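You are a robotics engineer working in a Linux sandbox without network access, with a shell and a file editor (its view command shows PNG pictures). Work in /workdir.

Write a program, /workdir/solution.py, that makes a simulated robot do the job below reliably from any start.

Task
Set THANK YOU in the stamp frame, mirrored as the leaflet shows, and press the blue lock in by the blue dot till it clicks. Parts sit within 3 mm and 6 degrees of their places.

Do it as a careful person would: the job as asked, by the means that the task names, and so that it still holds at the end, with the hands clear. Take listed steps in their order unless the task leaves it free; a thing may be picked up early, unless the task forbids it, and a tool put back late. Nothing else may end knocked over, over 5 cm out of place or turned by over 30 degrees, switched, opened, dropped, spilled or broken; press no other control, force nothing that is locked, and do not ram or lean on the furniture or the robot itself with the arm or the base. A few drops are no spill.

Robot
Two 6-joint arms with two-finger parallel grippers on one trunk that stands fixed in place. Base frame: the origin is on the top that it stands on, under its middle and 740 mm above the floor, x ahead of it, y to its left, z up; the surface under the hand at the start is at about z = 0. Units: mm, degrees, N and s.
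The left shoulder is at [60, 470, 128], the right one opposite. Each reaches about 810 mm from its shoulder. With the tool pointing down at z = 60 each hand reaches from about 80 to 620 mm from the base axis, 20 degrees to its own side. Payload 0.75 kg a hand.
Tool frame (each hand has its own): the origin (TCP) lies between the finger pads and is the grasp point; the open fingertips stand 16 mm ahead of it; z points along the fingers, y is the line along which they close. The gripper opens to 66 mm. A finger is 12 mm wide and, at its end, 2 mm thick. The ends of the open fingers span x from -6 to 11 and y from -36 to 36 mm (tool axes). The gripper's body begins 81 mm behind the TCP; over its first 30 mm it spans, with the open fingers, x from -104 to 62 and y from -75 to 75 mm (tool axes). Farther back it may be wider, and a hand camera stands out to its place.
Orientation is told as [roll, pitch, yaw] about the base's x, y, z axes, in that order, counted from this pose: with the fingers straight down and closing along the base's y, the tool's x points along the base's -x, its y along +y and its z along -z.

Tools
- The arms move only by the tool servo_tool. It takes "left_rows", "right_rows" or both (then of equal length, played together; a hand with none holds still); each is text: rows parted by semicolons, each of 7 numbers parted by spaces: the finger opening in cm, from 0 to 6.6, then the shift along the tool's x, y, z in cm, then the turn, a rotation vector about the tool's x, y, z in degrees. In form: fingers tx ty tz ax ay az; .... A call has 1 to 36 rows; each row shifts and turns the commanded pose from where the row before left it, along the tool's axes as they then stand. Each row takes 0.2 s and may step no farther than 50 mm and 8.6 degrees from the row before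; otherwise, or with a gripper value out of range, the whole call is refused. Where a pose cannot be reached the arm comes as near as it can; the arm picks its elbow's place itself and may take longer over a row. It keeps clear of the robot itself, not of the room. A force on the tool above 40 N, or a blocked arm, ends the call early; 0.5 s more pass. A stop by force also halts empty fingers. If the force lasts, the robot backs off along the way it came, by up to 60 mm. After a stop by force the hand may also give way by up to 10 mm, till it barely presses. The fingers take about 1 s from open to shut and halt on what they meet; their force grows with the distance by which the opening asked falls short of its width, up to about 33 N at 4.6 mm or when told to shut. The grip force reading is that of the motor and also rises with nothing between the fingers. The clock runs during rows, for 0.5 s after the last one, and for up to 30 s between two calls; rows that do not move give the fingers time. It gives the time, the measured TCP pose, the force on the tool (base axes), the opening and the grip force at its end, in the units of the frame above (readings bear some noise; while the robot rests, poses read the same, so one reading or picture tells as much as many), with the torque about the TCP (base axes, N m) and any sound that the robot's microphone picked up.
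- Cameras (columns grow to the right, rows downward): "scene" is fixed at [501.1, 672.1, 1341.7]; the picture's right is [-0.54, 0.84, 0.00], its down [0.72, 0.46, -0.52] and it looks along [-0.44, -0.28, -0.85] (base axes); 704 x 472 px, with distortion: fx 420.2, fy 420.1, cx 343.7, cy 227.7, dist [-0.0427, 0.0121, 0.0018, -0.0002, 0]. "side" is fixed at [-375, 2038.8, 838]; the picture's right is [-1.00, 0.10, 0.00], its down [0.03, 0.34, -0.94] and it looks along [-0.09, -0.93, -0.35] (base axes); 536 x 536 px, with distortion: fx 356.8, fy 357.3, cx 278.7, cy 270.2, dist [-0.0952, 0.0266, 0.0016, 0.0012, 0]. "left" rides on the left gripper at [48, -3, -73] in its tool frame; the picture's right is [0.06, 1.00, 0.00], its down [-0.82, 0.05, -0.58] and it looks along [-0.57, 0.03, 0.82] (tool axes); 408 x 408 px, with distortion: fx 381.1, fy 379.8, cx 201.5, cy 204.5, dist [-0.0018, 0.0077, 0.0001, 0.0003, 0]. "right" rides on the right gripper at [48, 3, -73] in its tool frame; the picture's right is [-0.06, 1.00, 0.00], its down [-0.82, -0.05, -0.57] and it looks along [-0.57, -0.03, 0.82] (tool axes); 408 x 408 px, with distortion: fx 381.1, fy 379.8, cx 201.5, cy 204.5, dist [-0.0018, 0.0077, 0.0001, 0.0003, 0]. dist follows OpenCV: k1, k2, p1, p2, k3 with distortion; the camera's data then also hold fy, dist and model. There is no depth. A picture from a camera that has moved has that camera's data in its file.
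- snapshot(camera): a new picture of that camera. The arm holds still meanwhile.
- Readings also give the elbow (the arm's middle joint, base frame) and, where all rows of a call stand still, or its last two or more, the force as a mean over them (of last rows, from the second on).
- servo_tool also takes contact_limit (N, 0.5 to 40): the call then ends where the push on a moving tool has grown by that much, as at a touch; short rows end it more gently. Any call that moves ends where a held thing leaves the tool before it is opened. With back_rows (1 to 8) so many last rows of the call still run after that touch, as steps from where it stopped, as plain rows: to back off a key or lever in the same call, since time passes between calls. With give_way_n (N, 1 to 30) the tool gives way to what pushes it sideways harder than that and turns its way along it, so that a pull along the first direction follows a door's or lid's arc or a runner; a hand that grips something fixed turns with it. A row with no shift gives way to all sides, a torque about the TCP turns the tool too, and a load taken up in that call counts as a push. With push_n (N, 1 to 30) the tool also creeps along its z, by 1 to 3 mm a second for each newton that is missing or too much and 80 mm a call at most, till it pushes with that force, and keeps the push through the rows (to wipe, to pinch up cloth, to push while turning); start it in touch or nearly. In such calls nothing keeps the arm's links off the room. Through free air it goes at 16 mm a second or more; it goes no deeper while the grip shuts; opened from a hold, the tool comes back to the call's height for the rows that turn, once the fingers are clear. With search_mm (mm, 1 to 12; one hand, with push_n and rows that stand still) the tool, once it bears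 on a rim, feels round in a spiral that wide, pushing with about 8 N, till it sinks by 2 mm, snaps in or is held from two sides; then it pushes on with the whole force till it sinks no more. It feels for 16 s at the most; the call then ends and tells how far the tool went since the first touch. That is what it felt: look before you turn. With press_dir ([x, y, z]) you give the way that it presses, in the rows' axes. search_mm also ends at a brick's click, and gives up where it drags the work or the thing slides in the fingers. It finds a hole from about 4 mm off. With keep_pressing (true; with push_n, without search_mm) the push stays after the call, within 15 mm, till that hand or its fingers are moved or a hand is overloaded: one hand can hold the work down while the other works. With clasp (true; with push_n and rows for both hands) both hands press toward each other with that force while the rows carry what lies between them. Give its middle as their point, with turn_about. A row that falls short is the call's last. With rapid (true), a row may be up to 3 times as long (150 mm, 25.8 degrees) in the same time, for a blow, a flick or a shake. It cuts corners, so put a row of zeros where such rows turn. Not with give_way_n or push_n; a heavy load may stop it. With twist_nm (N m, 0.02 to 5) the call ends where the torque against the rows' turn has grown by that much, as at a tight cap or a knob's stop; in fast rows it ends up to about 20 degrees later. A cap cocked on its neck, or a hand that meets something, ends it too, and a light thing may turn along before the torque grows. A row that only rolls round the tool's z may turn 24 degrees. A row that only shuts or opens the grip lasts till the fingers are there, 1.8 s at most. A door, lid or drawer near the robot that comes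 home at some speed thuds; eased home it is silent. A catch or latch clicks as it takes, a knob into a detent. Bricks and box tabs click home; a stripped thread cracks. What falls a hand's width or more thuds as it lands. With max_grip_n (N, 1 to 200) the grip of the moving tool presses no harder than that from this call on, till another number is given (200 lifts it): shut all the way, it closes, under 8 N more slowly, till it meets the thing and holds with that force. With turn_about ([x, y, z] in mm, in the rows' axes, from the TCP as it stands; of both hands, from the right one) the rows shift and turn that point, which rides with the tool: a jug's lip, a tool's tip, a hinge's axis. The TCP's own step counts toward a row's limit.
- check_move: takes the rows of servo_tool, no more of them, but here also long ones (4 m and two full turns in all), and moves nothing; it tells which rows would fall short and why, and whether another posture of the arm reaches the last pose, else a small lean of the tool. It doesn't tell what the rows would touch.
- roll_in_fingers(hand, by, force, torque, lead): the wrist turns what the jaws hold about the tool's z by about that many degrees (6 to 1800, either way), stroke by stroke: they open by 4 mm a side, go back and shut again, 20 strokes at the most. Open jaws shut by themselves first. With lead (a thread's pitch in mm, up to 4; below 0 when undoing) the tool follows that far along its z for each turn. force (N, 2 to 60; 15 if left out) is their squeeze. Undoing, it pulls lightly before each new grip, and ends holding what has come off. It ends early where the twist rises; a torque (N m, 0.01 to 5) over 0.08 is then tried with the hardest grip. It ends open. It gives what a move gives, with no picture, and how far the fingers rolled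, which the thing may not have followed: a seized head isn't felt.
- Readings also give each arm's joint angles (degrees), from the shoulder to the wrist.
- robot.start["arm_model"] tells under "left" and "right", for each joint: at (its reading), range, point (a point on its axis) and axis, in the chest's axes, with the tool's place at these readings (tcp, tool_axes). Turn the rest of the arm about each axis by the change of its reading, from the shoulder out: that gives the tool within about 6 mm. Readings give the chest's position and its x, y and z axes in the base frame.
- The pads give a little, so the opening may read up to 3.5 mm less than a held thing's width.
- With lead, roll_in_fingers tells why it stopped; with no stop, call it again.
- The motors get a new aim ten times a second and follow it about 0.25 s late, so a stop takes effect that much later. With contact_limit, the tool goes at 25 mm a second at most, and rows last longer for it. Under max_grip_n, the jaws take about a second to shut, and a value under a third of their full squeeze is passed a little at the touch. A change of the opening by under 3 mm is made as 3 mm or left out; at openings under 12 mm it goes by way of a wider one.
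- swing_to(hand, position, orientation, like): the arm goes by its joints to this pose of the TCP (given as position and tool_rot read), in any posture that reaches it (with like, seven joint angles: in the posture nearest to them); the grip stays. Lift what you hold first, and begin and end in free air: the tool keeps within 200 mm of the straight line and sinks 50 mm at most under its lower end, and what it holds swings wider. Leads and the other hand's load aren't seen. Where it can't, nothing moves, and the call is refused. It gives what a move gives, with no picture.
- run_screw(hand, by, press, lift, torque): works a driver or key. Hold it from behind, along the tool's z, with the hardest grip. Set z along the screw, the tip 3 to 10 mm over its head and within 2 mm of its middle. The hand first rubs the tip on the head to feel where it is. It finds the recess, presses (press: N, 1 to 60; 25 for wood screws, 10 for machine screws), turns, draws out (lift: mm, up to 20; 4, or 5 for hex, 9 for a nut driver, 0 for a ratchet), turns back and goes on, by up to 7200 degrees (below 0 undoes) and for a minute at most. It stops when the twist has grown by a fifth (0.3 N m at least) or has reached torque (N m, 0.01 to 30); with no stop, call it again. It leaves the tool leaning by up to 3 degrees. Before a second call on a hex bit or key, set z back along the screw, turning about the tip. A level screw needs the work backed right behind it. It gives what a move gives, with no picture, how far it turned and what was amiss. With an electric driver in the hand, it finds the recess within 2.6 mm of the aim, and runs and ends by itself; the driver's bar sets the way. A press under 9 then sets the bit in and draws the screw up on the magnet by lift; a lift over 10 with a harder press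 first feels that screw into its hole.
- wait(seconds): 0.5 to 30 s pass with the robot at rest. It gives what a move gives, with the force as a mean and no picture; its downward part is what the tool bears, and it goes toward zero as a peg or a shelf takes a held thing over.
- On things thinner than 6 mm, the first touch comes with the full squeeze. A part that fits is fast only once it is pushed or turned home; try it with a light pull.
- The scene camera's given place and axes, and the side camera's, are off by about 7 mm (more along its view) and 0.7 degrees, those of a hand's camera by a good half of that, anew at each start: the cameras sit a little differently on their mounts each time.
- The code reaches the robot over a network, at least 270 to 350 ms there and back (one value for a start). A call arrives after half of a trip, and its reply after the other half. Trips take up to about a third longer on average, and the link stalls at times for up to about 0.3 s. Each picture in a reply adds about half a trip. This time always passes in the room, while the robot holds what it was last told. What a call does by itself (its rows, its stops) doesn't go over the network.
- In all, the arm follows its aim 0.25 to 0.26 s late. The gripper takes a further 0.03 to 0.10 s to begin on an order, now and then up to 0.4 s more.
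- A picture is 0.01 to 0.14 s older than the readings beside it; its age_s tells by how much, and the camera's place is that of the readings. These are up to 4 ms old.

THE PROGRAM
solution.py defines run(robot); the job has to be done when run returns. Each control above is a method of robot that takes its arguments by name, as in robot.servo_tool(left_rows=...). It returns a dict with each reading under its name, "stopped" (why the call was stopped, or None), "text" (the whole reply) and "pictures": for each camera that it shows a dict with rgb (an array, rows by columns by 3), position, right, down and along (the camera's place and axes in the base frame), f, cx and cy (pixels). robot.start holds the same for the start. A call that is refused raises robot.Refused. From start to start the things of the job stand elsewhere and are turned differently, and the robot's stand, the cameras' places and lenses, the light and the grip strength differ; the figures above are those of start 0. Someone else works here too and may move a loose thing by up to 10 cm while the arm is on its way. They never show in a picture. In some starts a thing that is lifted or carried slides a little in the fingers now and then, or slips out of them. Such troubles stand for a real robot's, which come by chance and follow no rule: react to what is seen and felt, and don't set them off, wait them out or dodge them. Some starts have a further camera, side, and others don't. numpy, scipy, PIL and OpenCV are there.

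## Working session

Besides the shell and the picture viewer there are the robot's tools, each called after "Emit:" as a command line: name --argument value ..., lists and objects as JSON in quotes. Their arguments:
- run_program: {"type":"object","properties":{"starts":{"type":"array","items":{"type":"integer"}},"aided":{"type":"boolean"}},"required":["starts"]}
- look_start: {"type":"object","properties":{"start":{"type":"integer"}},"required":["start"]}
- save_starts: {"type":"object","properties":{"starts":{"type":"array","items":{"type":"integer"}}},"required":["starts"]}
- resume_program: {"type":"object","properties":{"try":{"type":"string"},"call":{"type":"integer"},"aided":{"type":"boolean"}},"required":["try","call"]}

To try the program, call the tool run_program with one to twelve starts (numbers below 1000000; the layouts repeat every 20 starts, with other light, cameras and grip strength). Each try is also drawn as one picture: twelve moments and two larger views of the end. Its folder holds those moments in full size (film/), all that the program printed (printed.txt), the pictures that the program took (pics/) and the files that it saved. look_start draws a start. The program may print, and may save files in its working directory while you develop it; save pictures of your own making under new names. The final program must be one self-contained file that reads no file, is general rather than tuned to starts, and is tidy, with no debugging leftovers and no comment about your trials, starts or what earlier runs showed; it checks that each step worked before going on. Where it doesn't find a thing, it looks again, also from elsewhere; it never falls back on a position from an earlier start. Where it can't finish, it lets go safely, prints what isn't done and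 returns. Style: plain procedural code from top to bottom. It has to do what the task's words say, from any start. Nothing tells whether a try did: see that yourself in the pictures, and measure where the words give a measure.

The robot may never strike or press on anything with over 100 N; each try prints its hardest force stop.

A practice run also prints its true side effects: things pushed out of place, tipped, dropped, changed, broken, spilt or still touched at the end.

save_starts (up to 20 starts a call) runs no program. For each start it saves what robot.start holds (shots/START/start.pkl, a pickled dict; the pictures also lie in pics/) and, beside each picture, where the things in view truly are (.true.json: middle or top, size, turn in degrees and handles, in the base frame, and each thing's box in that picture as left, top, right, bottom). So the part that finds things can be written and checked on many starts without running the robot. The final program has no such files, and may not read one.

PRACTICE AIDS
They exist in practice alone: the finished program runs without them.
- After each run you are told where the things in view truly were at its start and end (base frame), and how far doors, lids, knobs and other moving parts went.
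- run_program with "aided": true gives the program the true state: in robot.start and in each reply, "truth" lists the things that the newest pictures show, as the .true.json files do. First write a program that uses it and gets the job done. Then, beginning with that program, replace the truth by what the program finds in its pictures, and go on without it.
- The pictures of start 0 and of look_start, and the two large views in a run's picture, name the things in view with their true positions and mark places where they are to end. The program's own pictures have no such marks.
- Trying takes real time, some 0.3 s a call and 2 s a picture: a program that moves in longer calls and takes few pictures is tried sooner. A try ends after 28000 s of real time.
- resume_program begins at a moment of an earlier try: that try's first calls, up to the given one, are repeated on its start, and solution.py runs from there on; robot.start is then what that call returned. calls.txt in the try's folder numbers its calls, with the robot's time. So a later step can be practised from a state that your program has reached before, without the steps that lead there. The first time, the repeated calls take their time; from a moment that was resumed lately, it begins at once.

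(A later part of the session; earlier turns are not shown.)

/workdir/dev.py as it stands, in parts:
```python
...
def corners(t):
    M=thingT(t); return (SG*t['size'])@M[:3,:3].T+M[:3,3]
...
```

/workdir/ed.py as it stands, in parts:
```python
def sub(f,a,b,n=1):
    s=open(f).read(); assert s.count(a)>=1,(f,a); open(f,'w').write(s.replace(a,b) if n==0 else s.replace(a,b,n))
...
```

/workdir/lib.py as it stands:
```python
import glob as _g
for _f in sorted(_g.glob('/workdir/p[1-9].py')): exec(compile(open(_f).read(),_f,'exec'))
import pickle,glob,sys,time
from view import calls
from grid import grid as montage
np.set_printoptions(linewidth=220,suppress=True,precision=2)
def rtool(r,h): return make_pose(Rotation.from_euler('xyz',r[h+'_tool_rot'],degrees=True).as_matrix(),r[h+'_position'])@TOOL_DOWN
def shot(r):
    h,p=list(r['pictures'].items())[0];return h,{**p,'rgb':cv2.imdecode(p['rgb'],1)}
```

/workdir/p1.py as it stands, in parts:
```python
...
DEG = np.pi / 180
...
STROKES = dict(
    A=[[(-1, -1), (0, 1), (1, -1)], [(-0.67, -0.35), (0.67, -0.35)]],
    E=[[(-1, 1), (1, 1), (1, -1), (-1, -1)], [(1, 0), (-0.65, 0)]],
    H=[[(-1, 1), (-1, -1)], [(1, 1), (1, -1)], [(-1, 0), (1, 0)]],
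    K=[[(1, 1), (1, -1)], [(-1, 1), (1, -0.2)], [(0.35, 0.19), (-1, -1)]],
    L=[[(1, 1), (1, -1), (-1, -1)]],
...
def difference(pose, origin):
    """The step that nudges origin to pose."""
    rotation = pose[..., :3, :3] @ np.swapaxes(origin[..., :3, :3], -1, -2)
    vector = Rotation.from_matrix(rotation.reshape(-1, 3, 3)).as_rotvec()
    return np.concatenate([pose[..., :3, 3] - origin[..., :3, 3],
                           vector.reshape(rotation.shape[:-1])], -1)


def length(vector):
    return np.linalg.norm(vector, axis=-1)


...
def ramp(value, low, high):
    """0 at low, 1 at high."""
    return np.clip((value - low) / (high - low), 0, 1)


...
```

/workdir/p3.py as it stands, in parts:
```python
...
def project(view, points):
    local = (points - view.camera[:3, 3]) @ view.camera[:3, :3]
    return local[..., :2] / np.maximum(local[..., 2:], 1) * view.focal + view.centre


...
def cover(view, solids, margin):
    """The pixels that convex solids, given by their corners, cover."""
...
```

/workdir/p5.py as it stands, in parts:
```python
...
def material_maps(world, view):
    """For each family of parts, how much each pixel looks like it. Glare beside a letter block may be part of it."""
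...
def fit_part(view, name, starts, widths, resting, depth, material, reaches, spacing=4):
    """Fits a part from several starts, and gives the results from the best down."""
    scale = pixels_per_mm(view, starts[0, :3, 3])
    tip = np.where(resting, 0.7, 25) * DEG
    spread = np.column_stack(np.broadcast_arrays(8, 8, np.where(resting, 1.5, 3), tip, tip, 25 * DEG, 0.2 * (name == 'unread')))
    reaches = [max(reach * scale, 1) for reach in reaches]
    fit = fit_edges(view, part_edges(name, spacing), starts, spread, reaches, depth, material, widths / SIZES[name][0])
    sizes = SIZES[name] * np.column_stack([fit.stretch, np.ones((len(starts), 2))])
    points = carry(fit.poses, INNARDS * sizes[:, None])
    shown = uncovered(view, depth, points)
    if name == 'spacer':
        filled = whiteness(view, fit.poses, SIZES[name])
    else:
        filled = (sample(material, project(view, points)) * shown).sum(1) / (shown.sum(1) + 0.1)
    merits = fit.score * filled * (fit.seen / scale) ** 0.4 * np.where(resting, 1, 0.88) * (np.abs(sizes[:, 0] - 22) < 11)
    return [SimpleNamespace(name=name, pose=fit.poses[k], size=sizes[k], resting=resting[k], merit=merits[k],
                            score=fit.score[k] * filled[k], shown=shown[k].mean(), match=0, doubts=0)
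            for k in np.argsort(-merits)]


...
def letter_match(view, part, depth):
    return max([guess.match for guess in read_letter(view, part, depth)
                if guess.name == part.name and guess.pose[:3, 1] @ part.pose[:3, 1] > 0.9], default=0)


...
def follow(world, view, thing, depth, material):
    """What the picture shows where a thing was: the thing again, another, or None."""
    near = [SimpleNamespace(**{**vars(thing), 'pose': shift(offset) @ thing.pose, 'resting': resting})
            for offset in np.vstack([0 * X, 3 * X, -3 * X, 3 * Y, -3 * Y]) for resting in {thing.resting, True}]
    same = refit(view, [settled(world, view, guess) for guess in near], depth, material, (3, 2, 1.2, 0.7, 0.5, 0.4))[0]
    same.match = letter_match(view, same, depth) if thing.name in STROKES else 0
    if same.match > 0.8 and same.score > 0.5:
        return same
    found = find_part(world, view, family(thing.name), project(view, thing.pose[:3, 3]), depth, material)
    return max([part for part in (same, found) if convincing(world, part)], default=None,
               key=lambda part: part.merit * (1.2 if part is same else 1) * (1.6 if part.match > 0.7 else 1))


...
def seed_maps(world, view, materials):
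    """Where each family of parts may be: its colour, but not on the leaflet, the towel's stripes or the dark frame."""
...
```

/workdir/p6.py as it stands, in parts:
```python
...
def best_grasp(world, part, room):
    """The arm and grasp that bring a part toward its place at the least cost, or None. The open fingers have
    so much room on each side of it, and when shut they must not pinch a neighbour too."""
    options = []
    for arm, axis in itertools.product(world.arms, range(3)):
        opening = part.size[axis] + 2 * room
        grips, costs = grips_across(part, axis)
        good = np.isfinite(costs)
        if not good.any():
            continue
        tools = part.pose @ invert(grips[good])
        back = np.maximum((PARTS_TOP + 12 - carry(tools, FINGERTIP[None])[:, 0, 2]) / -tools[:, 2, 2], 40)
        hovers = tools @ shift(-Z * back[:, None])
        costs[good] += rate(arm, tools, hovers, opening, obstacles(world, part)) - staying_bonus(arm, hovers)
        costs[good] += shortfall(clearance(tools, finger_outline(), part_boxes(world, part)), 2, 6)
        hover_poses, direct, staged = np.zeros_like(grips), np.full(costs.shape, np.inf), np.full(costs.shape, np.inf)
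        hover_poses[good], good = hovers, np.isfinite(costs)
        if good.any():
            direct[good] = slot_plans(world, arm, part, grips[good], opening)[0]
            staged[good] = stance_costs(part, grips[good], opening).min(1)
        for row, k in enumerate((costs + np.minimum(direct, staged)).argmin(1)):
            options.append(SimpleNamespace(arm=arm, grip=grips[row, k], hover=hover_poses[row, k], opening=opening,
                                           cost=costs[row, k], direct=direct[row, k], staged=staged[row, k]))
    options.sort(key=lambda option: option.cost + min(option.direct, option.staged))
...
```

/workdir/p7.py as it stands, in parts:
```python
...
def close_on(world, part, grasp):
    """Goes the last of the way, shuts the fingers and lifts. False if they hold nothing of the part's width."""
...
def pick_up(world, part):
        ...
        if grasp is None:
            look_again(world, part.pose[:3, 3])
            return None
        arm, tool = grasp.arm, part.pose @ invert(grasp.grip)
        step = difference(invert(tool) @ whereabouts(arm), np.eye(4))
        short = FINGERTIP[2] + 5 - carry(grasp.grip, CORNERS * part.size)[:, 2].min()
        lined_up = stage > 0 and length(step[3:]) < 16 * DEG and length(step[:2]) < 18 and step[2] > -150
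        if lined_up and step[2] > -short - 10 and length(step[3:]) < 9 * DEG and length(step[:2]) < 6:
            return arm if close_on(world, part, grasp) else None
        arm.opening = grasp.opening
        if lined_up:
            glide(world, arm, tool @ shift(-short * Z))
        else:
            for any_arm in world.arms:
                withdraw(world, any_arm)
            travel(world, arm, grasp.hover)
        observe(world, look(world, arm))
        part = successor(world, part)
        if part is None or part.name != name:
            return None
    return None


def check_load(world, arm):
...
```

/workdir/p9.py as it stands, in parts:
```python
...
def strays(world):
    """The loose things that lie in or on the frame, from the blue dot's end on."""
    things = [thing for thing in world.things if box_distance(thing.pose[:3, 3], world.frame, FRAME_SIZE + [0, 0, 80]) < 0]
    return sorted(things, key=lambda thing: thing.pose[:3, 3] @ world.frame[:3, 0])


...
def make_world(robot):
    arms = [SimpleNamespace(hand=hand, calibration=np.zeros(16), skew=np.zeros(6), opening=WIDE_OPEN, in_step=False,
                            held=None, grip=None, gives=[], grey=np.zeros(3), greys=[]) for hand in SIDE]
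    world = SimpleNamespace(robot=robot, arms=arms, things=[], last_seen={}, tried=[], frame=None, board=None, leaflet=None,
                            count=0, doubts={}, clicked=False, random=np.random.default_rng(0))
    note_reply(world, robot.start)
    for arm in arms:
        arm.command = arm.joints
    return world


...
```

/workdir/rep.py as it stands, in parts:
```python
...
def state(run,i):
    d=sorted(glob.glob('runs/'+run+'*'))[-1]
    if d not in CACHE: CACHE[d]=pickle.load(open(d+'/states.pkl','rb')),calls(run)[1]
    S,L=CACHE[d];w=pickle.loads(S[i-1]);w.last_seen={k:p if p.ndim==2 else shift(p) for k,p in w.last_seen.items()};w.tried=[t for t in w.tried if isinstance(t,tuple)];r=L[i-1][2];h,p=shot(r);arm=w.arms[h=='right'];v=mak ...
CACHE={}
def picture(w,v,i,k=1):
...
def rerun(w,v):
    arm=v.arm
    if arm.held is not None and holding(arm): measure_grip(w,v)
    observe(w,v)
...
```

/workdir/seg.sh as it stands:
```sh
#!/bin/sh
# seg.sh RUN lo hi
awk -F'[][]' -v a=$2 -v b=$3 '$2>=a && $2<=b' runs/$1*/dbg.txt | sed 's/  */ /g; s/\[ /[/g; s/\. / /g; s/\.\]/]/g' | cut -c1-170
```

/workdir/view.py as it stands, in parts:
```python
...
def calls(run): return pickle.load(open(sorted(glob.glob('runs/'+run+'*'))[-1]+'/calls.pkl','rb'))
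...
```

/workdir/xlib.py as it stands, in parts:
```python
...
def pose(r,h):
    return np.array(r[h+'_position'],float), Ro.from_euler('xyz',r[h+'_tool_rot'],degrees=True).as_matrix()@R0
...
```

```bash
cd /workdir && cat p3.py p4.py
```

```text
# ---------------------------------------------------------------- pictures

def make_view(arm, shot, opening):
    """A picture with its joint angles, its colour channels and blurred copies for edge finding."""
    camera = make_pose(np.array([shot['right'], shot['down'], shot['along']]).T, shot['position'])
    rgb = shot['rgb'].astype(np.float32)
    red, green, blue = np.moveaxis(rgb, -1, 0)
    opponent = np.dstack([rgb.mean(2), 1.2 * (red - blue), 3 * (green - (red + blue) / 2)])
    logs = np.log(cv2.GaussianBlur(rgb, (0, 0), 1.0) + 6)
    tints = np.dstack([logs.mean(2), logs[..., 0] - logs[..., 2],
                       logs[..., 1] - (logs[..., 0] + logs[..., 2]) / 2])
    view = SimpleNamespace(arm=arm, opening=opening, shape=rgb.shape[:2], tints=tints,
                           glare=ramp(cv2.GaussianBlur(red, (0, 0), 1.0), 212, 232),
                           joints=inverse(arm.hand, camera @ invert(nominal_mount(arm.hand))),
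                           focal=np.array([shot['f'], shot.get('fy', shot['f'])]),
                           centre=np.array([shot['cx'], shot['cy']]),
                           sharp=cv2.GaussianBlur(opponent, (0, 0), 0.9),
                           soft=cv2.GaussianBlur(opponent, (0, 0), 1.8))
    aim_view(view)
    return view


def aim_view(view):
    """Places the view's camera by the arm's calibration and masks the fingers."""
    view.tool = true_pose(view.arm, view.joints)
    view.camera = view.tool @ camera_mount(view.arm)
    fingers = [carry(view.tool, finger_corners(view.opening, side)) for side in (-1, 1)]
    view.free = ~cover(view, fingers, 4)


def read_colours(view):
    """Maps of the materials, from the tints as they differ from the board's grey."""
    light, warmth, green = np.moveaxis(view.tints - view.arm.grey, -1, 0)
    plain = view.free & (warmth < 0.15) & (warmth > -0.5)
    view.light = light - np.median(light[plain if plain.sum() > 2000 else view.free])
    warmest = np.clip(cv2.dilate(warmth * view.free, np.ones((15, 15), np.uint8)), 0.22, 0.65)
    view.warm = ramp(warmth / np.minimum(warmest, 0.45), 0.3, 0.65) * ramp(green - 0.28 * warmest, 0.03, 0)
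    view.vivid = ramp(warmth, 0.2, 0.32)
    view.yellow = (warmth > 0.25) & (green > 0.3 * warmth) & (view.light > -0.8)
    view.wood = view.warm * ramp(green, 0.01, 0.05)
    view.pink = view.warm * ramp(view.light, -0.55, -0.3) * ramp(warmth, 0.65, 0.52)
    view.blue = ramp(warmth, -0.5, -0.8)
    view.white = ramp(np.abs(warmth), 0.3, 0.18)
    view.grey = ramp(warmth, -0.24, -0.12) * ramp(warmth, 0.35, 0.2)


def seen_from(view, pose):
    """The same view in the axes of a pose."""
    return SimpleNamespace(**{**vars(view), 'camera': invert(pose) @ view.camera})


def project(view, points):
    local = (points - view.camera[:3, 3]) @ view.camera[:3, :3]
    return local[..., :2] / np.maximum(local[..., 2:], 1) * view.focal + view.centre


def backproject(view, pixels, height):
    rays = np.concatenate([(pixels - view.centre) / view.focal, np.ones_like(pixels[..., :1])], -1)
    rays = rays @ view.camera[:3, :3].T
    return view.camera[:3, 3] + rays * (height - view.camera[2, 3]) / np.minimum(rays[..., 2:], -0.05)


def disc(radius):
    return cv2.getStructuringElement(cv2.MORPH_ELLIPSE, (2 * round(radius) + 1,) * 2)


def cover(view, solids, margin):
    """The pixels that convex solids, given by their corners, cover."""
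    mask = np.zeros(view.shape, np.uint8)
    for corners in solids:
        ahead = (corners - view.camera[:3, 3]) @ view.camera[:3, 2] > 5
        if ahead.sum() > 2:
            pixels = np.round(project(view, corners[ahead]).clip(-5000, 5000)).astype(np.int32)
            cv2.fillConvexPoly(mask, cv2.convexHull(pixels), 1)
    return cv2.dilate(mask, disc(margin)) > 0


def depth_map(view, boxes):
    """How far the view reaches in each pixel before it meets a box or a finger."""
    depth = np.where(view.free, 5000, 0).astype(np.float32)
    for pose, size in boxes:
        rows, columns = np.nonzero(cover(view, [carry(pose, CORNERS * size)], 0))
        eye = invert(pose) @ view.camera
        rays = np.column_stack([(np.column_stack([columns, rows]) - view.centre) / view.focal, np.ones(len(rows))])
        rays = rays @ eye[:3, :3].T + 1e-9
        entry = ((-np.sign(rays) * size / 2 - eye[:3, 3]) / rays).max(1)
        depth[rows, columns] = np.minimum(depth[rows, columns], entry)
    return cv2.erode(depth, np.ones((3, 3), np.uint8))


def in_sight(view, depth, points):
    reach = sample(depth, project(view, points), cv2.BORDER_CONSTANT, cv2.INTER_NEAREST)
    distance = (points - view.camera[:3, 3]) @ view.camera[:3, 2]
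    return (distance > 10) & (distance < reach + 5)


def sample(image, pixels, border=cv2.BORDER_REPLICATE, method=cv2.INTER_LINEAR):
    rows = pixels.reshape(len(pixels), -1, 2).astype(np.float32)
    values = cv2.remap(image.astype(np.float32, copy=False), rows, None, method, borderMode=border)
    return values.reshape(pixels.shape[:-1] + image.shape[2:])


def inside(mask, pixels):
    return sample(mask, pixels, cv2.BORDER_CONSTANT) > 0.5


# ---------------------------------------------------------------- edge models

def edge_line(start, end, spacing, faces, outward, contrast=0):
    """Samples along an edge. Each holds its point, its stretch of the edge, the normals of the two faces that
    meet there, the way out of the material, 1 where the material is the darker side, and its relief."""
    start, end = np.asarray(start, float), np.asarray(end, float)
    count = max(1, round(length(end - start) / spacing))
    step = (end - start) / count
    return [[start + (k + 0.5) * step, step, *faces, outward, [contrast, 0, 0]] for k in range(count)]


def box_edges(size, spacing, bevel=0.0):
    edges = []
    for axis, first, second in itertools.product(range(3), (-1, 1), (-1, 1)):
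        along, one, other = np.roll(np.eye(3), -axis, 0) * [[1], [first], [second]]
        middle, half = (one + other) * (size / 2 - bevel), along * (size / 2 - 1)
        edges += edge_line(middle - half, middle + half, spacing, (one, other), one + other)
    return edges


def loop_edges(points, height, spacing):
    """The edges of a flat marking whose outline runs anticlockwise."""
    points = np.column_stack([points, np.full(len(points), height)])
    return [edge for start, end in zip(points, np.roll(points, -1, 0))
            for edge in edge_line(start, end, spacing, (Z, Z), np.cross(end - start, Z))]


def frame_edges():
    angles = np.linspace(0, 2 * np.pi, 10, endpoint=False)
    dot = np.column_stack([DOT_X + 3.7 * np.cos(angles), 3.7 * np.sin(angles)])
    mouth = np.array([[1, 1], [-1, 1], [-1, -1], [1, -1]]) * [102.1, 15.6]
    top = FRAME_SIZE[2] / 2
    return np.array(box_edges(FRAME_SIZE, 5) + loop_edges(dot, top, 5) + loop_edges(mouth, top, 7))


@functools.cache
def ink_picture(letter):
    """A letter's face at 8 pixels a mm, with y growing along the rows."""
    picture = np.zeros((257, 257), np.uint8)
    for stroke in STROKES[letter]:
        points = np.array(stroke) * [LETTER_WIDTHS[letter] / 2 - 4.1, 9.55] * 8 + 128
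        cv2.polylines(picture, [np.round(points).astype(np.int32)], False, 1, 25)
    return picture


@functools.cache
def part_edges(name, spacing):
    edges = box_edges(SIZES[name], spacing, BEVEL)
    if name in STROKES:
        for contour in cv2.findContours(ink_picture(name), cv2.RETR_LIST, cv2.CHAIN_APPROX_NONE)[0]:
            outline = np.column_stack([(contour[::-1, 0] - 128) / 8, np.full(len(contour), INK_HEIGHT)])
            along = unit(np.roll(outline, -4, 0) - np.roll(outline, 4, 0)) * spacing / 2
            edges += [[point, step, Z, Z, np.cross(step, Z), [1, INK_RELIEF, 0]]
                      for point, step in list(zip(outline, along))[::4 * spacing]]
    return np.array(edges)


def finger_corners(opening, side):
    """The corners of a finger's cross-sections in the tool's axes, from the tip back."""
    corners = [[x, y + opening / 2, z] for z, xs, ys in FINGER_SECTIONS for y in ys for x in xs]
    return np.array(corners) * [1, side, 1]


def finger_edges(opening):
    edges = []
    for side in (-1, 1):
        corners = finger_corners(opening, side)
        for start, end, part, outward in [(0, 1, 1, -side * Y), (0, 4, 0.6, -side * Y), (3, 7, 0.4, X)]:
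            end = corners[start] + part * (corners[end] - corners[start])
            edges += edge_line(corners[start], end, 1.2, (-Z, -Z), outward, 1)
    return np.array(edges)


# ---------------------------------------------------------------- edge fitting

def match_edges(view, edges, poses, stretch, reach, depth, material):
    """Looks across each edge sample of each pose for the picture's edge, about reach pixels away.
    Gives its offset, how sure it is, the sample's weight and how the offset follows the pose."""
    point, along, one, other, outward, contrast = np.moveaxis(edges, 1, 0)
    axes = np.swapaxes(poses[:, :3, :3], 1, 2)
    local = point * np.column_stack([stretch, np.ones((len(poses), 2))])[:, None]
    ray = (axes @ (view.camera[:3, 3] - poses[:, :3, 3])[..., None])[:, None, :, 0] - local
    local = local - Z * (contrast[:, 1] * ((ray * outward).sum(-1) > 0))[..., None]
    distance = length(ray)
    facing = np.stack([(ray * one).sum(-1), (ray * other).sum(-1)]) / distance
    outline = facing.min(0) < 0
    plane = np.cross(ray, along)
    plane = plane * np.sign((plane * outward).sum(-1))[..., None] @ axes
    arm = local @ axes
    points = arm + poses[:, None, :3, 3]
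    pixels = project(view, points)
    across = plane @ view.camera[:3, :2]
    scale = view.focal.mean() / np.maximum((points - view.camera[:3, 3]) @ view.camera[:3, 2], 1)
    gradient = unit(plane) * (scale * length(plane) / (length(across) + 1e-9))[..., None]
    slope = np.concatenate([gradient, np.cross(arm, gradient),
                            ((gradient * axes[:, None, 0]).sum(-1) * point[:, 0])[..., None]], -1)
    weight = scale * length(plane) / distance * in_sight(view, depth, points)
    weight *= np.where(outline, facing.max(0) > 0, 0.6 * ramp(facing.min(0), 0.1, 0.3))

    pitch = max(0.8, reach / 3)
    offsets = np.arange(-8, 9) * pitch if reach > 1.3 else np.arange(-5, 6) * pitch
    line = pixels[:, :, None] + unit(across)[:, :, None] * offsets[:, None]
    colours = sample(view.soft if pitch > 1.5 else view.sharp, line)
    change = colours[:, :, 2:] - colours[:, :, :-2]
    strength = length(change) / (colours[..., 0].mean(-1, keepdims=True) + 25) / np.sqrt(pitch)
    before, peak, after = strength[..., :-2], strength[..., 1:-1], strength[..., 2:]
    sure = peak ** 2 / (peak ** 2 + 0.08 ** 2) * (peak >= before) * (peak > after)
    sure *= (contrast[:, :1] == 0) | (change[:, :, 1:-1, 0] > 0)
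    if material is not None:
        within = sample(material, line)
        sure *= np.where(outline[..., None], within[..., :-4] * ramp(within[..., 4:], 1.15, 0.75), 1)
    offset = offsets[2:-2] + pitch * np.clip((after - before) / (4 * peak - 2 * before - 2 * after + 1e-9), -0.5, 0.5)
    best = (sure * np.exp(-0.5 * (offset / reach) ** 2)).argmax(-1)[..., None]
    return np.take_along_axis(offset, best, -1)[..., 0], np.take_along_axis(sure, best, -1)[..., 0], weight, slope


def fit_edges(view, edges, starts, spread, reaches, depth, material=None, stretch=None):
    """Pulls each starting pose onto the picture's edges, within a spread of shift, turn and stretch.
    The score tells how much of the edges in view was found, and seen how many pixels that is."""
    poses = starts
    stretch = first_stretch = np.ones(len(starts)) if stretch is None else stretch
    prior = 1 / np.maximum(spread, 1e-5) ** 2 * np.ones((len(starts), 7))
    for reach in reaches:
        offset, sure, weight, slope = match_edges(view, edges, poses, stretch, reach, depth, material)
        moved = np.column_stack([difference(poses, starts), stretch - first_stretch])
        step = np.zeros_like(moved)
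        for width in (2 * reach, 0.7 * reach):
            miss = offset - (slope @ step[..., None])[..., 0]
            trust = 0.2 * weight * sure / (1 + (miss / width) ** 2) ** 2 / reach ** 2
            weighted = np.swapaxes(slope * trust[..., None], 1, 2)
            information = weighted @ slope
            step = np.linalg.solve(information + prior[:, None] * np.eye(7),
                                   weighted @ offset[..., None] - (prior * moved)[..., None])[..., 0]
        poses, stretch = nudge(poses, step), stretch + step[:, 6]
    miss = offset - (slope @ step[..., None])[..., 0]
    seen = weight.sum(1)
    score = (weight * sure * np.exp(-0.5 * (miss / reaches[-1]) ** 2)).sum(1) / (seen + 10)
    return SimpleNamespace(poses=poses, stretch=stretch, score=score, seen=seen, information=information)


# ---------------------------------------------------------------- viewpoints

def viewpoint(world, arms, target, distance, direction=Z, roll=None, leeway=20 * DEG):
    """The arm and tool pose that best see a point from a distance and from about a direction."""
    angles = grid([0, 12, 24, 36, 48, 60], np.arange(0, 360, 30))[11:] * DEG
    tilts = turn(Z, angles[:, 1]) @ turn(Y, angles[:, 0]) @ turn(Z, -angles[:, 1])
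    off = np.arccos(np.clip(tilts[:, :3, 2] @ unit(np.asarray(direction, float)), -1, 1))
    tilts, off = tilts[off < 2.5 * leeway], off[off < 2.5 * leeway]
    spins = turn(Z, np.arange(0, 360, 20) * DEG)
    cameras = (shift(target) @ tilts[:, None] @ spins @ shift(Z * distance) @ turn(X, np.pi)).reshape(-1, 4, 4)
    points = np.vstack([finger_points(WIDE_OPEN), body_points()])
    options = []
    for arm in arms:
        tools = cameras @ invert(camera_mount(arm))
        joints = joints_for(arm, tools)
        cost = strain(joints) + np.repeat((off / leeway) ** 2, len(spins))
        cost += 0.3 * np.abs(joints - arm.joints).max(1) if roll is None else 3 * np.abs(joints[:, 5] - roll)
        cost += 1.0 * (np.abs(arm.joints - PARKED).max() < 8 * DEG)
        order = np.argsort(cost)[:min(150, np.isfinite(cost).sum())]
        order = order[clearance(tools[order], points, obstacles(world) + [slab(PARTS_TOP)]) > 14]
        options += [(cost[k], arm, tools[k]) for k in order[:1]]
    return min(options, key=lambda option: option[0])[1:] if options else None


def look_at(world, arms, target, distance, **wishes):
    """Takes a picture of a point, from farther off if need be. None if no camera can get there."""
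    for farther in (1, 1.2, 1.45):
        found = viewpoint(world, arms, target, distance * farther, **wishes)
        if found:
            found[0].opening = WIDE_OPEN
            travel(world, *found)
            return look(world, found[0])
    return None


# ---------------------------------------------------------------- calibration

def landmark_poses(values):
    """The frame and the board, from their x, y and heading."""
    heights = BOARD_TOP + FRAME_SIZE[2] / 2, BOARD_TOP / 2
    return [shift([x, y, z]) @ turn(Z, heading) for (x, y, heading), z in zip(values[32:].reshape(2, 3), heights)]


def predict_sightings(world, values, sightings):
    """Where landmarks would have been measured, were the calibration's values the true ones."""
    places, predicted = landmark_poses(values), np.zeros((len(sightings), 4, 4))
    for index, arm in enumerate(world.arms):
        mine = [k for k, sighting in enumerate(sightings) if sighting.hand == arm.hand]
        if mine:
            trial = SimpleNamespace(hand=arm.hand, calibration=values[16 * index:16 * index + 16])
            tools = true_pose(trial, np.array([sightings[k].joints for k in mine]))
            landmarks = np.array([[*places, tool][sightings[k].landmark] for k, tool in zip(mine, tools)])
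            cameras = np.array([sightings[k].camera for k in mine])
            predicted[mine] = cameras @ invert(tools @ camera_mount(trial)) @ landmarks
    return predicted


def solve_calibration(world):
    """Fits both arms' joint errors and camera mounts, and the places of frame and board, to all sightings."""
    arm_spread = np.r_[np.array([1.3, 1.3, 1.3, 3, 3, 3, 1, 0.8, 0.7, 0.5]) * DEG, 3, 3, 4.5, [0.3 * DEG] * 3]
    measured = np.array([sighting.pose for sighting in world.sightings])
    roots = np.array([sighting.root for sighting in world.sightings])

    def misses(values):
        errors = (roots @ difference(predict_sightings(world, values, world.sightings), measured)[..., None])[..., 0]
        errors /= (1 + (errors ** 2).sum(1, keepdims=True) / 16) ** 0.25
        frame, board = landmark_poses(values)
        seat = difference(invert(board) @ frame, shift(-75 * Y) @ turn(Z, world.frame_turn))[[0, 1, 5]] / [5, 5, 2 * DEG]
        return np.r_[errors.ravel(), values[:32] / np.tile(arm_spread, 2), seat]

    scale = np.r_[arm_spread, arm_spread, [10, 10, 2 * DEG] * 2]
    solution = least_squares(misses, world.values, x_scale=scale, max_nfev=15, ftol=1e-4)
    world.values = solution.x
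    world.covariance = np.linalg.inv(solution.jac.T @ solution.jac + np.diag(0.01 / scale ** 2))
    world.frame, world.board = landmark_poses(world.values)
    for index, arm in enumerate(world.arms):
        arm.calibration = world.values[16 * index:16 * index + 16]


def add_sighting(world, view, landmark, fit, best):
    """Keeps a measured pose of the frame (0), the board (1) or the fingers (2), with its certainty."""
    information = fit.information[best][:6, :6]
    play_in_arm = np.diag(np.r_[[0.5] * 3, [0.1 * DEG] * 3] ** 2) * (0.2 if landmark == 2 else 1)
    values, vectors = np.linalg.eigh(np.linalg.solve(np.eye(6) + information @ play_in_arm, information))
    world.sightings.append(SimpleNamespace(hand=view.arm.hand, joints=view.joints, camera=view.camera, landmark=landmark,
                                           pose=fit.poses[best], root=np.sqrt(np.maximum(values, 0))[:, None] * vectors.T))


def sight_fingers(world, view):
    starts = view.tool @ shift(grid([-5, 0, 5], [-5, 0, 5], [-8, -3, 3, 8]))
    spread = np.r_[6, 6, 6, [0.4 * DEG] * 3, 0]
    fit = fit_edges(view, finger_edges(view.opening), starts, spread, [10, 7, 5, 3, 2, 1, 1], np.full(view.shape, 5000.0))
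    if fit.score.max() > 0.75:
        add_sighting(world, view, 2, fit, fit.score.argmax())


def sight_landmark(world, view, landmark):
    """Finds the frame or the board about where the calibration so far expects it, and improves that."""
    sighting = SimpleNamespace(hand=view.arm.hand, joints=view.joints, camera=view.camera, landmark=landmark)
    draws = world.random.multivariate_normal(world.values, 2 * world.covariance, 80, method='cholesky')
    starts = np.vstack([predict_sightings(world, values, [sighting]) for values in [world.values, *draws]])
    spread = np.r_[difference(starts, starts[0]).std(0) + np.r_[[2] * 3, [0.5 * DEG] * 3], 0]
    edges, material = (frame_edges(), view.warm) if landmark == 0 else (np.array(box_edges(BOARD_SIZE, 12)), view.grey)
    fit = fit_edges(view, edges, starts, spread, [10, 7, 5, 3, 2, 1.3, 1, 1], depth_map(view, []), material)
    best = (fit.score * np.sqrt(fit.seen)).argmax()
    if fit.score[best] < (0.4, 0.3)[landmark] or fit.seen[best] < 150:
        return False
    add_sighting(world, view, landmark, fit, best)
    solve_calibration(world)
    aim_view(view)
    return True


def learn_grey(world, view):
    board = cover(view, [carry(world.board, CORNERS * BOARD_SIZE * [0.95, 0.9, 1])], 0) & view.free & (view.warm < 0.5)
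    if board.sum() > 20000:
        view.arm.greys.append(np.median(view.tints[board], 0))
        view.arm.grey = np.median(view.arm.greys, 0)
        read_colours(view)


def detect_frame(view):
    """The fit of a long brown box with a blue dot at one end, and the best pose's index, or None."""
    brown = (view.warm > 0.5) & (view.light < -0.15) & (view.wood < 0.5) & view.free
    spots = grid(*[np.arange(6, side, 12) for side in view.shape[::-1]])
    spots = backproject(view, spots[inside(brown, spots)], FRAME_TOP) - Z * FRAME_SIZE[2] / 2
    if not len(spots):
        return None
    poses = (shift(spots)[:, None] @ turn(Z, np.arange(0, 180, 6) * DEG)).reshape(-1, 4, 4)[:30000]
    within = sample(brown, project(view, carry(poses, grid(np.linspace(-105, 105, 11), [-16, 16], [13])))).mean(1)
    around = sample(brown, project(view, carry(poses, np.vstack([grid(np.linspace(-100, 100, 5), [-45, 45], [0]),
                                                                 grid([-132, 132], [-15, 15], [0])])))).mean(1)
    starts = poses[np.argsort(around - within)[:60]]
    starts = np.vstack([starts, starts @ turn(Z, np.pi)])
    spread = np.r_[20, 20, 15, 4 * DEG, 4 * DEG, 10 * DEG, 0]
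    fit = fit_edges(view, frame_edges(), starts, spread, [10, 7, 5, 3, 2, 1.3, 1, 1], depth_map(view, []), view.warm)
    dots = sample(view.blue, project(view, carry(fit.poses, np.array([[DOT_X, 0, FRAME_SIZE[2] / 2]]))))[:, 0]
    merit = fit.score * (dots > 0.2) * (fit.seen > 350)
    return (fit, merit.argmax()) if merit.max() > 0.4 else None


def find_frame(world):
    """Searches the table from high up for the frame, and starts the calibration from it."""
    for x, y in grid([300, 400, 200], [0, 120, -120, 240, -240]):
        view = look_at(world, world.arms[:1] if y >= 0 else world.arms[1:], [x, y, 0], 340)
        if view is None:
            continue
        view.arm.grey = np.median(view.tints[view.free], 0)
        read_colours(view)
        found = detect_frame(view)
        if found:
            frame = found[0].poses[found[1]]
            heading = np.arctan2(frame[1, 0], frame[0, 0])
            world.frame_turn = 0 if frame[0, 1] > 0 else np.pi
            board = frame @ turn(Z, world.frame_turn) @ shift(75 * Y)
            world.values = np.r_[np.zeros(32), frame[:2, 3], heading, board[:2, 3], heading + world.frame_turn]
            world.sightings = []
            add_sighting(world, view, 0, *found)
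            solve_calibration(world)
            return True
    return False


def calibrate(world):
    """Each camera looks at the frame with the wrist turned many ways. False if it was mostly not seen."""
    for arm in world.arms:
        seen, side = 0, SIDE[arm.hand]
        for roll, along, lean in [(0, 0, (0, 0)), (-70, 40, (-1, 0)), (-140, 0, (0, 1)), (-30, 60, (1, 1)),
                                  (40, -20, (-1, 1)), (90, 60, (0, -1)), (150, 10, (-1, 1))]:
            target = world.frame[:3, 3] + Y * along * side
            direction = [0.55 * lean[0], 0.55 * lean[1] * side, 1]
            view = look_at(world, [arm], target, 220 if seen > 1 else 290, direction=direction, roll=roll * side * DEG)
            if view is None:
                continue
            learn_grey(world, view)
            sight_fingers(world, view)
            if sight_landmark(world, view, 0):
                seen += 1
                if seen > 1:
                    sight_landmark(world, view, 1)
        if seen < 4:
            return False
    return True
```

```bash
cd /workdir && python rep.py 016_start43 190 192 195 197 199 && cat t14.py && python t14.py 016_start43 192 spacer
```

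```text
# t14.py RUN call name : how follow() judges a thing
from rep import *
import lib
run,i,name=sys.argv[1],int(sys.argv[2]),sys.argv[3]
w,v,r=state(run,i);th=known(w,name)
load=[]
follow_frame(w,v,depth_map(v,part_boxes(w)))
M=material_maps(w,v)[family(name)];depth=np.minimum(depth_map(v,[(w.frame,FRAME_SIZE),(w.board,BOARD_SIZE)]),depth_map(v,part_boxes(w,th)))
near = [SimpleNamespace(**{**vars(th), 'pose': shift(offset) @ th.pose, 'resting': resting}) for offset in np.vstack([0 * X, 3 * X, -3 * X, 3 * Y, -3 * Y]) for resting in {th.resting, True}]
fits=refit(v,[settled(w,v,g) for g in near],depth,M,(3,2,1.2,.7,.5,.4));same=fits[0]
found=find_part(w,v,family(name),project(v,th.pose[:3,3]),depth,M)
o=[]
for p in (th,same,found):
    print(p.name,p.pose[:3,3].round(1),'lean %.0f score %.2f merit %.2f shown %.2f'%(np.degrees(lean(p.pose)),p.score,getattr(p,'merit',0),p.shown),'match',letter_match(v,p,depth) if p.name in STROKES else '')
    im=v.rgb[...,::-1].copy();draw(im,v,p);o.append(im)
o.append(cv2.cvtColor(((M if M is not None else v.white)*255).astype(np.uint8),cv2.COLOR_GRAY2BGR))
cv2.imwrite('v/%s.png'%(sys.argv[4] if len(sys.argv)>4 else 'a'),np.hstack(o))
spacer [399.7 -72.   28.1] lean 0 score 0.78 merit 5.04 shown 1.00 match 
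spacer [399.3 -72.1  27.9] lean 1 score 0.28 merit 1.82 shown 1.00 match 
spacer [399.3 -72.1  27.9] lean 1 score 0.28 merit 1.82 shown 1.00 match 
```

View /workdir/v/a.png

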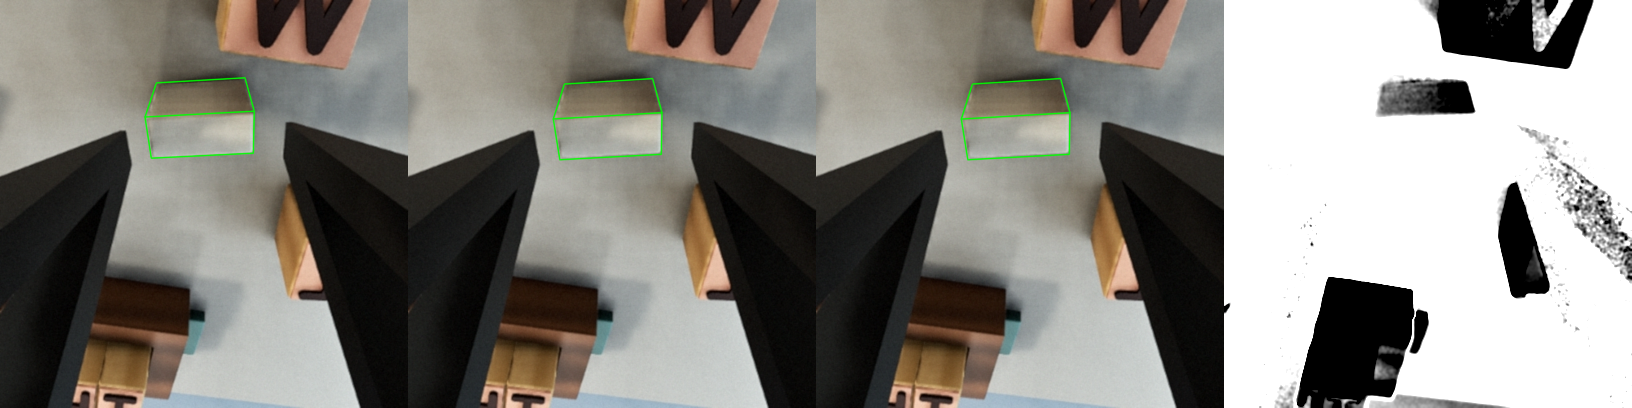

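```bash
cd /workdir && ./seg.sh 016_start43 84 90; ./seg.sh 016_start44 104 109;  ./seg.sh 016_start48 122 128
```

```text
[84] RELEASED count 1 
[84] WORK H 0 H[430.1 -22.8 28.5] ln0 s0.71 t=198
[84] grasp unread[267.8 -34 52 ] ln0 s0.43 left ax0 tilt 0 c-0.7 dinf s18.4 off [2.5 0 ]
[85] travel left [-69 44 46 3 89 22] err [-0 -0.2 -0.1 0.1 0 -0.2] tcp [266 -46 108]
[86] PICK FAILED
[86] WORK H 1 H[430.1 -22.8 28.5] ln0 s0.71 t=201
[86] grasp H[430.1 -22.8 28.5] ln0 s0.71 right ax1 tilt 8 c0.1 d0.1 s6.0 off [2.5 4 ]
[87] travel left [0 -15 105 0 90 0] err [0 -0.1 0.1 -0.3 0.1 -0.1] tcp [339 469 233]
[88] travel right [49 45 47 4 82 -11] err [-0 -0.1 0.1 -0.1 -0.1 -0 ] tcp [428 -30 89]
[89] PICK FAILED
[89] WORK H 2 H[456.4 28.1 28.8] ln0 s0.83 t=212
[89] grasp H[456.4 28.1 28.8] ln0 s0.83 right ax1 tilt 15 c0.3 d0.1 s6.1 off [0 6]
[90] travel right [50 52 35 3 80 -2] err [0.1 0.6 -1.1 -0.3 0.7 0 ] tcp [449 12 88]
[104] frame True [1.7 -0.7 0.2 -0.1]
[104] RELEASED count 2 
[104] WORK A 0 A[409.1 146.8 28.6] ln0 s0.82 t=240
[104] grasp unread[293.8 -16.8 51.8] ln0 s0.51 left ax0 tilt 15 c-0.6 dinf s18.4 off [2.5 0 ]
[105] travel left [-63 28 75 -3 64 28] err [0.2 -0.2 0.1 -0 -0.3 0.3] tcp [291 -9 104]
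[106] PICK FAILED
[106] WORK A 1 A[409.1 146.8 28.6] ln0 s0.82 t=244
[106] grasp A[409.1 146.8 28.6] ln0 s0.82 left ax1 tilt 0 c0.0 d0.2 s6.0 off [0 4]
[107] travel left [-45 27 79 4 74 -6] err [0.1 -0.1 -0.1 0.1 0.1 0.3] tcp [412 144 86]
[108] grasp A[409.3 147.6 29.8] ln0 s0.75 left ax1 tilt 0 c-1.0 d0.2 s6.0 off [0 4]
[109] glide [409 148 51] miss [1.2 0.1 -0.3 0.1 0 -0.2] F [2 -2 5]
[122] RELEASED count 3 
[122] WORK N 0 N[298.9 292.6 28.4] ln0 s0.82 t=283
[122] grasp unread[290.3 8.5 43.1] ln44 s0.41 left ax2 tilt 45 c6.8 dinf s18.3 off [-2.5 6 ]
[123] travel left [-45 62 24 -43 116 -151] err [0.1 -0 0.2 0 -0.2 0.3] tcp [333 17 94]
[124] frame True [-1.7 3.3 -0.8 -0.4]
[124] PICK FAILED
[125] glide [334 15 88] miss [-2.8 4.1 11 -0.9 -1.1 -0.2] F [-4 2 -2]
[125] WORK N 1 N[298.9 292.6 28.4] ln0 s0.82 t=296
[125] grasp N[298.9 292.6 28.4] ln0 s0.82 left ax1 tilt 7 c0.2 d0.1 s6.0 off [-5 4]
[126] travel left [-35 0 118 -4 69 -7] err [-0 -0.3 0.1 0.2 0.1 -0.2] tcp [298 287 90]
[127] grasp N[299.2 292.4 28 ] ln0 s0.80 left ax1 tilt 8 c-0.8 d0.1 s6.0 off [-5 4]
[128] glide [298 293 51] miss [0.3 0 0.7 -0.1 0.1 0.1] F [2 -1 8]
```

```bash
cd /workdir && cat t15.py; python - <<'E'
from rep import *
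for run,lo,hi in [('016_start43',65,84),('016_start44',86,104),('016_start48',104,122)]:
    ids=[i+1 for i,l in enumerate(calls(run)[1]) if l[0]=='snapshot' and lo<=i+1<=hi]
    for i in ids:
        w,v,r=state(run,i)
        s=[t for t in strays(w) if t.name=='unread']
        rerun(w,v)
        s2=[t for t in strays(w) if t.name=='unread']
        if len(s2)>len(s): print(run,i,[(t.pose[:3,3].round(0),t.size.round(0),round(t.score,2)) for t in s2], v.arm.held and v.arm.held.name)
E
```

```text
# t15.py RUN:call ... : what observe() adds or drops
from rep import *
for a in sys.argv[1:]:
    run,i=a.split(':');w,v,r=state(run,int(i));f=lambda w:{'%s%s'%(t.name,(t.pose[:2,3]/25).round().astype(int)):t for t in w.things}
    b=f(w);c=w.count;rerun(w,v);n=f(w)
    print(a,'count',c,w.count,'dropped',[k for k in b if k not in n],'added',['%s %.2f'%(k,n[k].score) for k in n if k not in b])
016_start43 79 [(array([268., -34.,  52.]), array([13., 28., 33.]), np.float64(0.43))] T
016_start44 99 [(array([294., -17.,  52.]), array([16., 28., 33.]), np.float64(0.51))] H
016_start48 117 [(array([290.,   8.,  43.]), array([24., 28., 33.]), np.float64(0.41))] A
```

```bash
cd /workdir && python - <<'E'
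from rep import *
o=[]
for run,i in [('016_start43',79),('016_start44',99),('016_start48',117),('015_start44',100)]:
    w,v,r=state(run,i);rerun(w,v);o.append(picture(w,v,i))
for run,i in [('016_start43',79),('016_start44',99),('016_start48',117),('015_start44',100)]:
    w,v,r=state(run,i);rerun(w,v);m=seed_maps(w,v,material_maps(w,v))['unread'];o.append(cv2.cvtColor((m*255).astype(np.uint8),cv2.COLOR_GRAY2BGR))
montage(o,4,'v/a.png',1)
E
```

```text
(no output)
```

View /workdir/v/a.png

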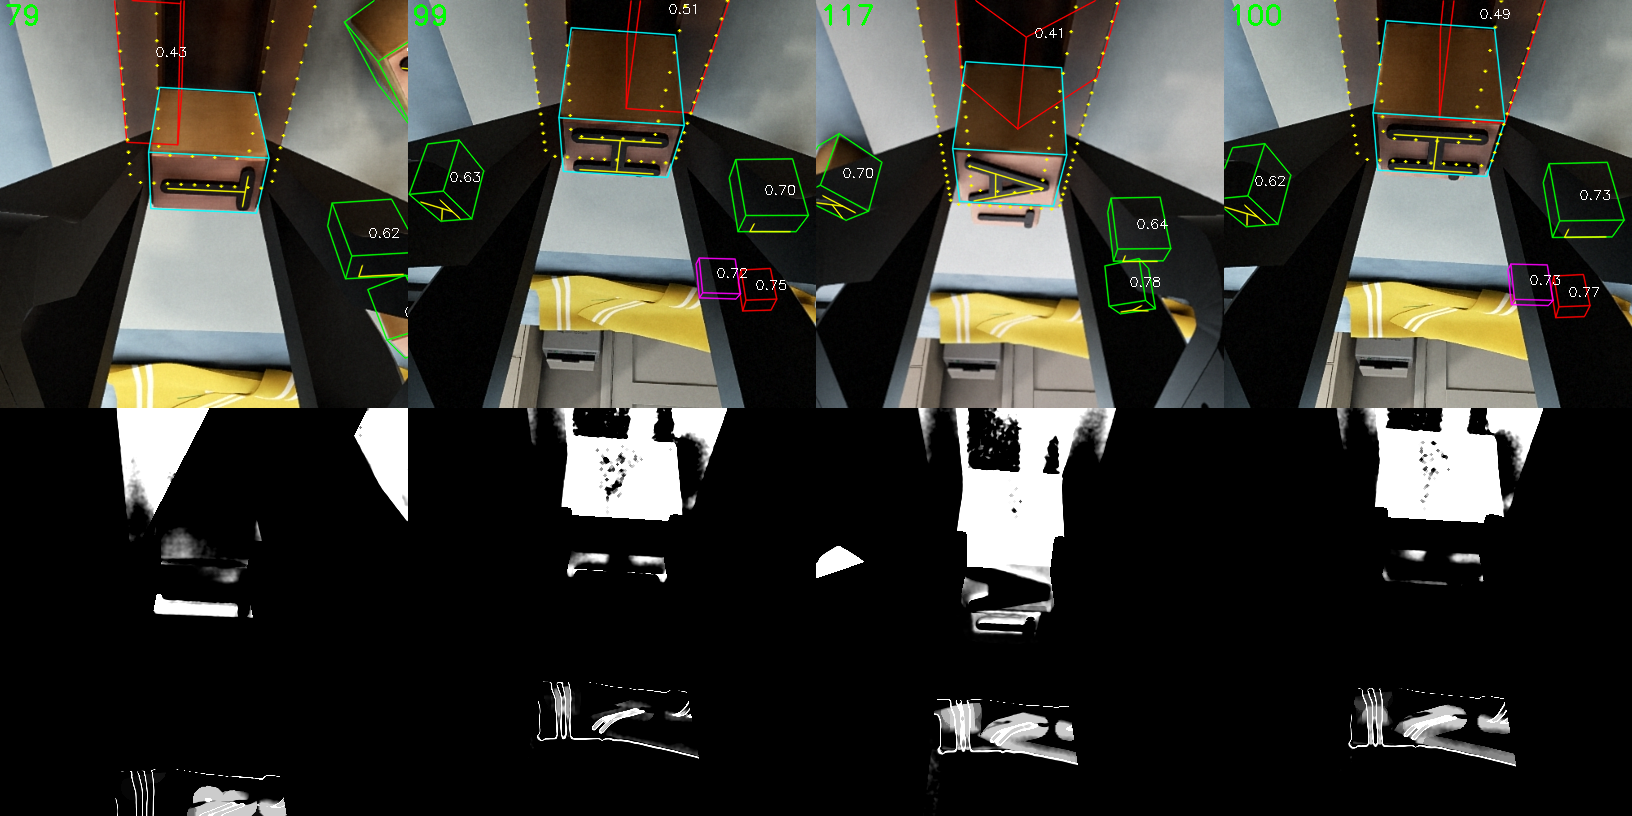

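```bash
cd /workdir && cat ed.py && python - <<'E'
from ed import *
sub('p3.py','''        ahead = (corners - view.camera[:3, 3]) @ view.camera[:3, 2] > 5
        if ahead.sum() > 2:
            pixels = np.round(project(view, corners[ahead]).clip(-5000, 5000)).astype(np.int32)
            cv2.fillConvexPoly(mask, cv2.convexHull(pixels), 1)
''','''        ahead = (corners - view.camera[:3, 3]) @ view.camera[:3, 2:3] - 12
        front = ahead[:, 0] > 0
        if front.any():
            parts = ahead[front, None] / (ahead[front, None] - ahead[~front])
            cuts = corners[front, None] + parts * (corners[~front] - corners[front, None])
            pixels = project(view, np.vstack([corners[front], cuts.reshape(-1, 3)]))
            cv2.fillConvexPoly(mask, cv2.convexHull(np.round(pixels.clip(-30000, 30000)).astype(np.int32)), 1)
''')
sub('p3.py','''"""The pixels that convex solids, given by their corners, cover."""''','''"""The pixels that convex solids, given by their corners, cover. They are cut off just before the lens."""''')
sub('p5.py','''score=fit.score[k] * filled[k], shown''','''outline=fit.score[k], score=fit.score[k] * filled[k], shown''')
E
grep -n "outline=fit" -B2 -A3 p5.py
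```

```text
def sub(f,a,b,n=1):
    s=open(f).read(); assert s.count(a)>=1,(f,a); open(f,'w').write(s.replace(a,b) if n==0 else s.replace(a,b,n))
def cut(f,a,b,new):
    s=open(f).read();i=s.index(a);j=s.index(b,i+1) if b else len(s);open(f,'w').write(s[:i]+new+s[j:])
88-    merits = fit.score * filled * (fit.seen / scale) ** 0.4 * np.where(resting, 1, 0.88) * (np.abs(sizes[:, 0] - 22) < 11)
89-    return [SimpleNamespace(name=name, pose=fit.poses[k], size=sizes[k], resting=resting[k], merit=merits[k],
90:                            outline=fit.score[k], score=fit.score[k] * filled[k], shown=shown[k].mean(), match=0, doubts=0)
91-            for k in np.argsort(-merits)]
92-
93-
```

```bash
cd /workdir && python - <<'E'
from ed import *
sub('p5.py','''    """What the picture shows where a thing was: the thing again, another, or None."""''','''    """What the picture shows where a thing was: the thing again, another, or None.
    In the hand's shadow a thing loses its colour, so a clear outline will do."""''')
sub('p5.py','''    same.match = letter_match(view, same, depth) if thing.name in STROKES else 0
''','''    same.match = letter_match(view, same, depth) if thing.name in STROKES else 0
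    same.score = max(same.score, same.outline - 0.2)
''')
sub('p7.py','''            return arm if close_on(world, part, grasp) else None
''','''            if close_on(world, part, grasp):
                return arm
            break
''')
sub('p7.py','''        if part is None or part.name != name:
            return None
    return None
''','''        if part is None or part.name != name:
            break
    world.failed_grasps.append(tool)
    return None
''')
sub('p6.py','''        hover_poses, direct, staged =''','''        for failed in world.failed_grasps:
            step = difference(tools, failed)
            costs[good] += 1.5 * ramp(length(step[:, 3:]), 40 * DEG, 10 * DEG) * (length(step[:, :3]) < 30)
        hover_poses, direct, staged =''')
sub('p6.py','''so much room on each side of it, and when shut they must not pinch a neighbour too."""''','''so much room on each side of it, and when shut they must not pinch a neighbour too. What failed counts against."""''')
sub('p9.py','''things=[], last_seen={}, tried=[], frame=None, board=None, leaflet=None,
                            count=0, doubts={}, clicked=False, random=np.random.default_rng(0))''','''things=[], last_seen={}, tried=[], failed_grasps=[], frame=None,
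                            board=None, leaflet=None, count=0, doubts={}, clicked=False, random=np.random.default_rng(0))''')
sub('rep.py',"r=L[i-1][2];","w.failed_grasps=getattr(w,'failed_grasps',[]);r=L[i-1][2];")
E
./build.sh && python t15.py 016_start43:79 016_start44:99 016_start48:117 015_start44:100 016_start43:192 && python t2.py 1 22 24 26 27 31 34 35 36 37 39 2>&1 | tail -30
```

```text
016_start43:79 count 0 0 dropped [] added []
016_start44:99 count 1 1 dropped [] added []
016_start48:117 count 2 2 dropped [] added []
015_start44:100 count 1 1 dropped [] added []
016_start43:192 count 5 5 dropped [] added []
1 cpu 11 13 spacer>spacer(t0 e0 s0.82 v1.0) | FP leaf [530.32  30.29]
22 cpu 11 13 spacer>spacer(t0 e2 s0.77 v1.0) | FP leaf [529.36  29.51]
24 cpu 10 13 spacer>spacer(t0 e1 s0.55 v1.0) | FP leaf [526.15  31.23]
26 cpu 10 13 spacer>spacer(t0 e1 s0.77 v1.0) | FP leaf [540.42  29.49]
27 cpu 10 13 spacer>spacer(t0 e0 s0.83 v1.0) | FP leaf [538.02  29.59]
31 cpu 11 13 spacer>spacer(t0 e0 s0.59 v1.0) | FP leaf [543.13  30.59]
34 cpu 12 13 spacer>spacer(t0 e2 s0.77 v1.0) | FP leaf [527.42  31.79]
35 cpu 10 13 spacer>spacer(t67 e1 s0.73 v1.0) | FP leaf [530.26  28.96]
36 cpu 12 13 spacer>spacer(t0 e1 s0.80 v1.0) | FP leaf [530.23  28.84]
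37 cpu 12 13 spacer>spacer(t0 e1 s0.73 v1.0) | FP leaf [538.01  30.61]
39 cpu 12 13 spacer>spacer(t0 e1 s0.79 v1.0) H>unread(t58 e4 s0.68 v1.0) | FP leaf [530.68  30.04]
```

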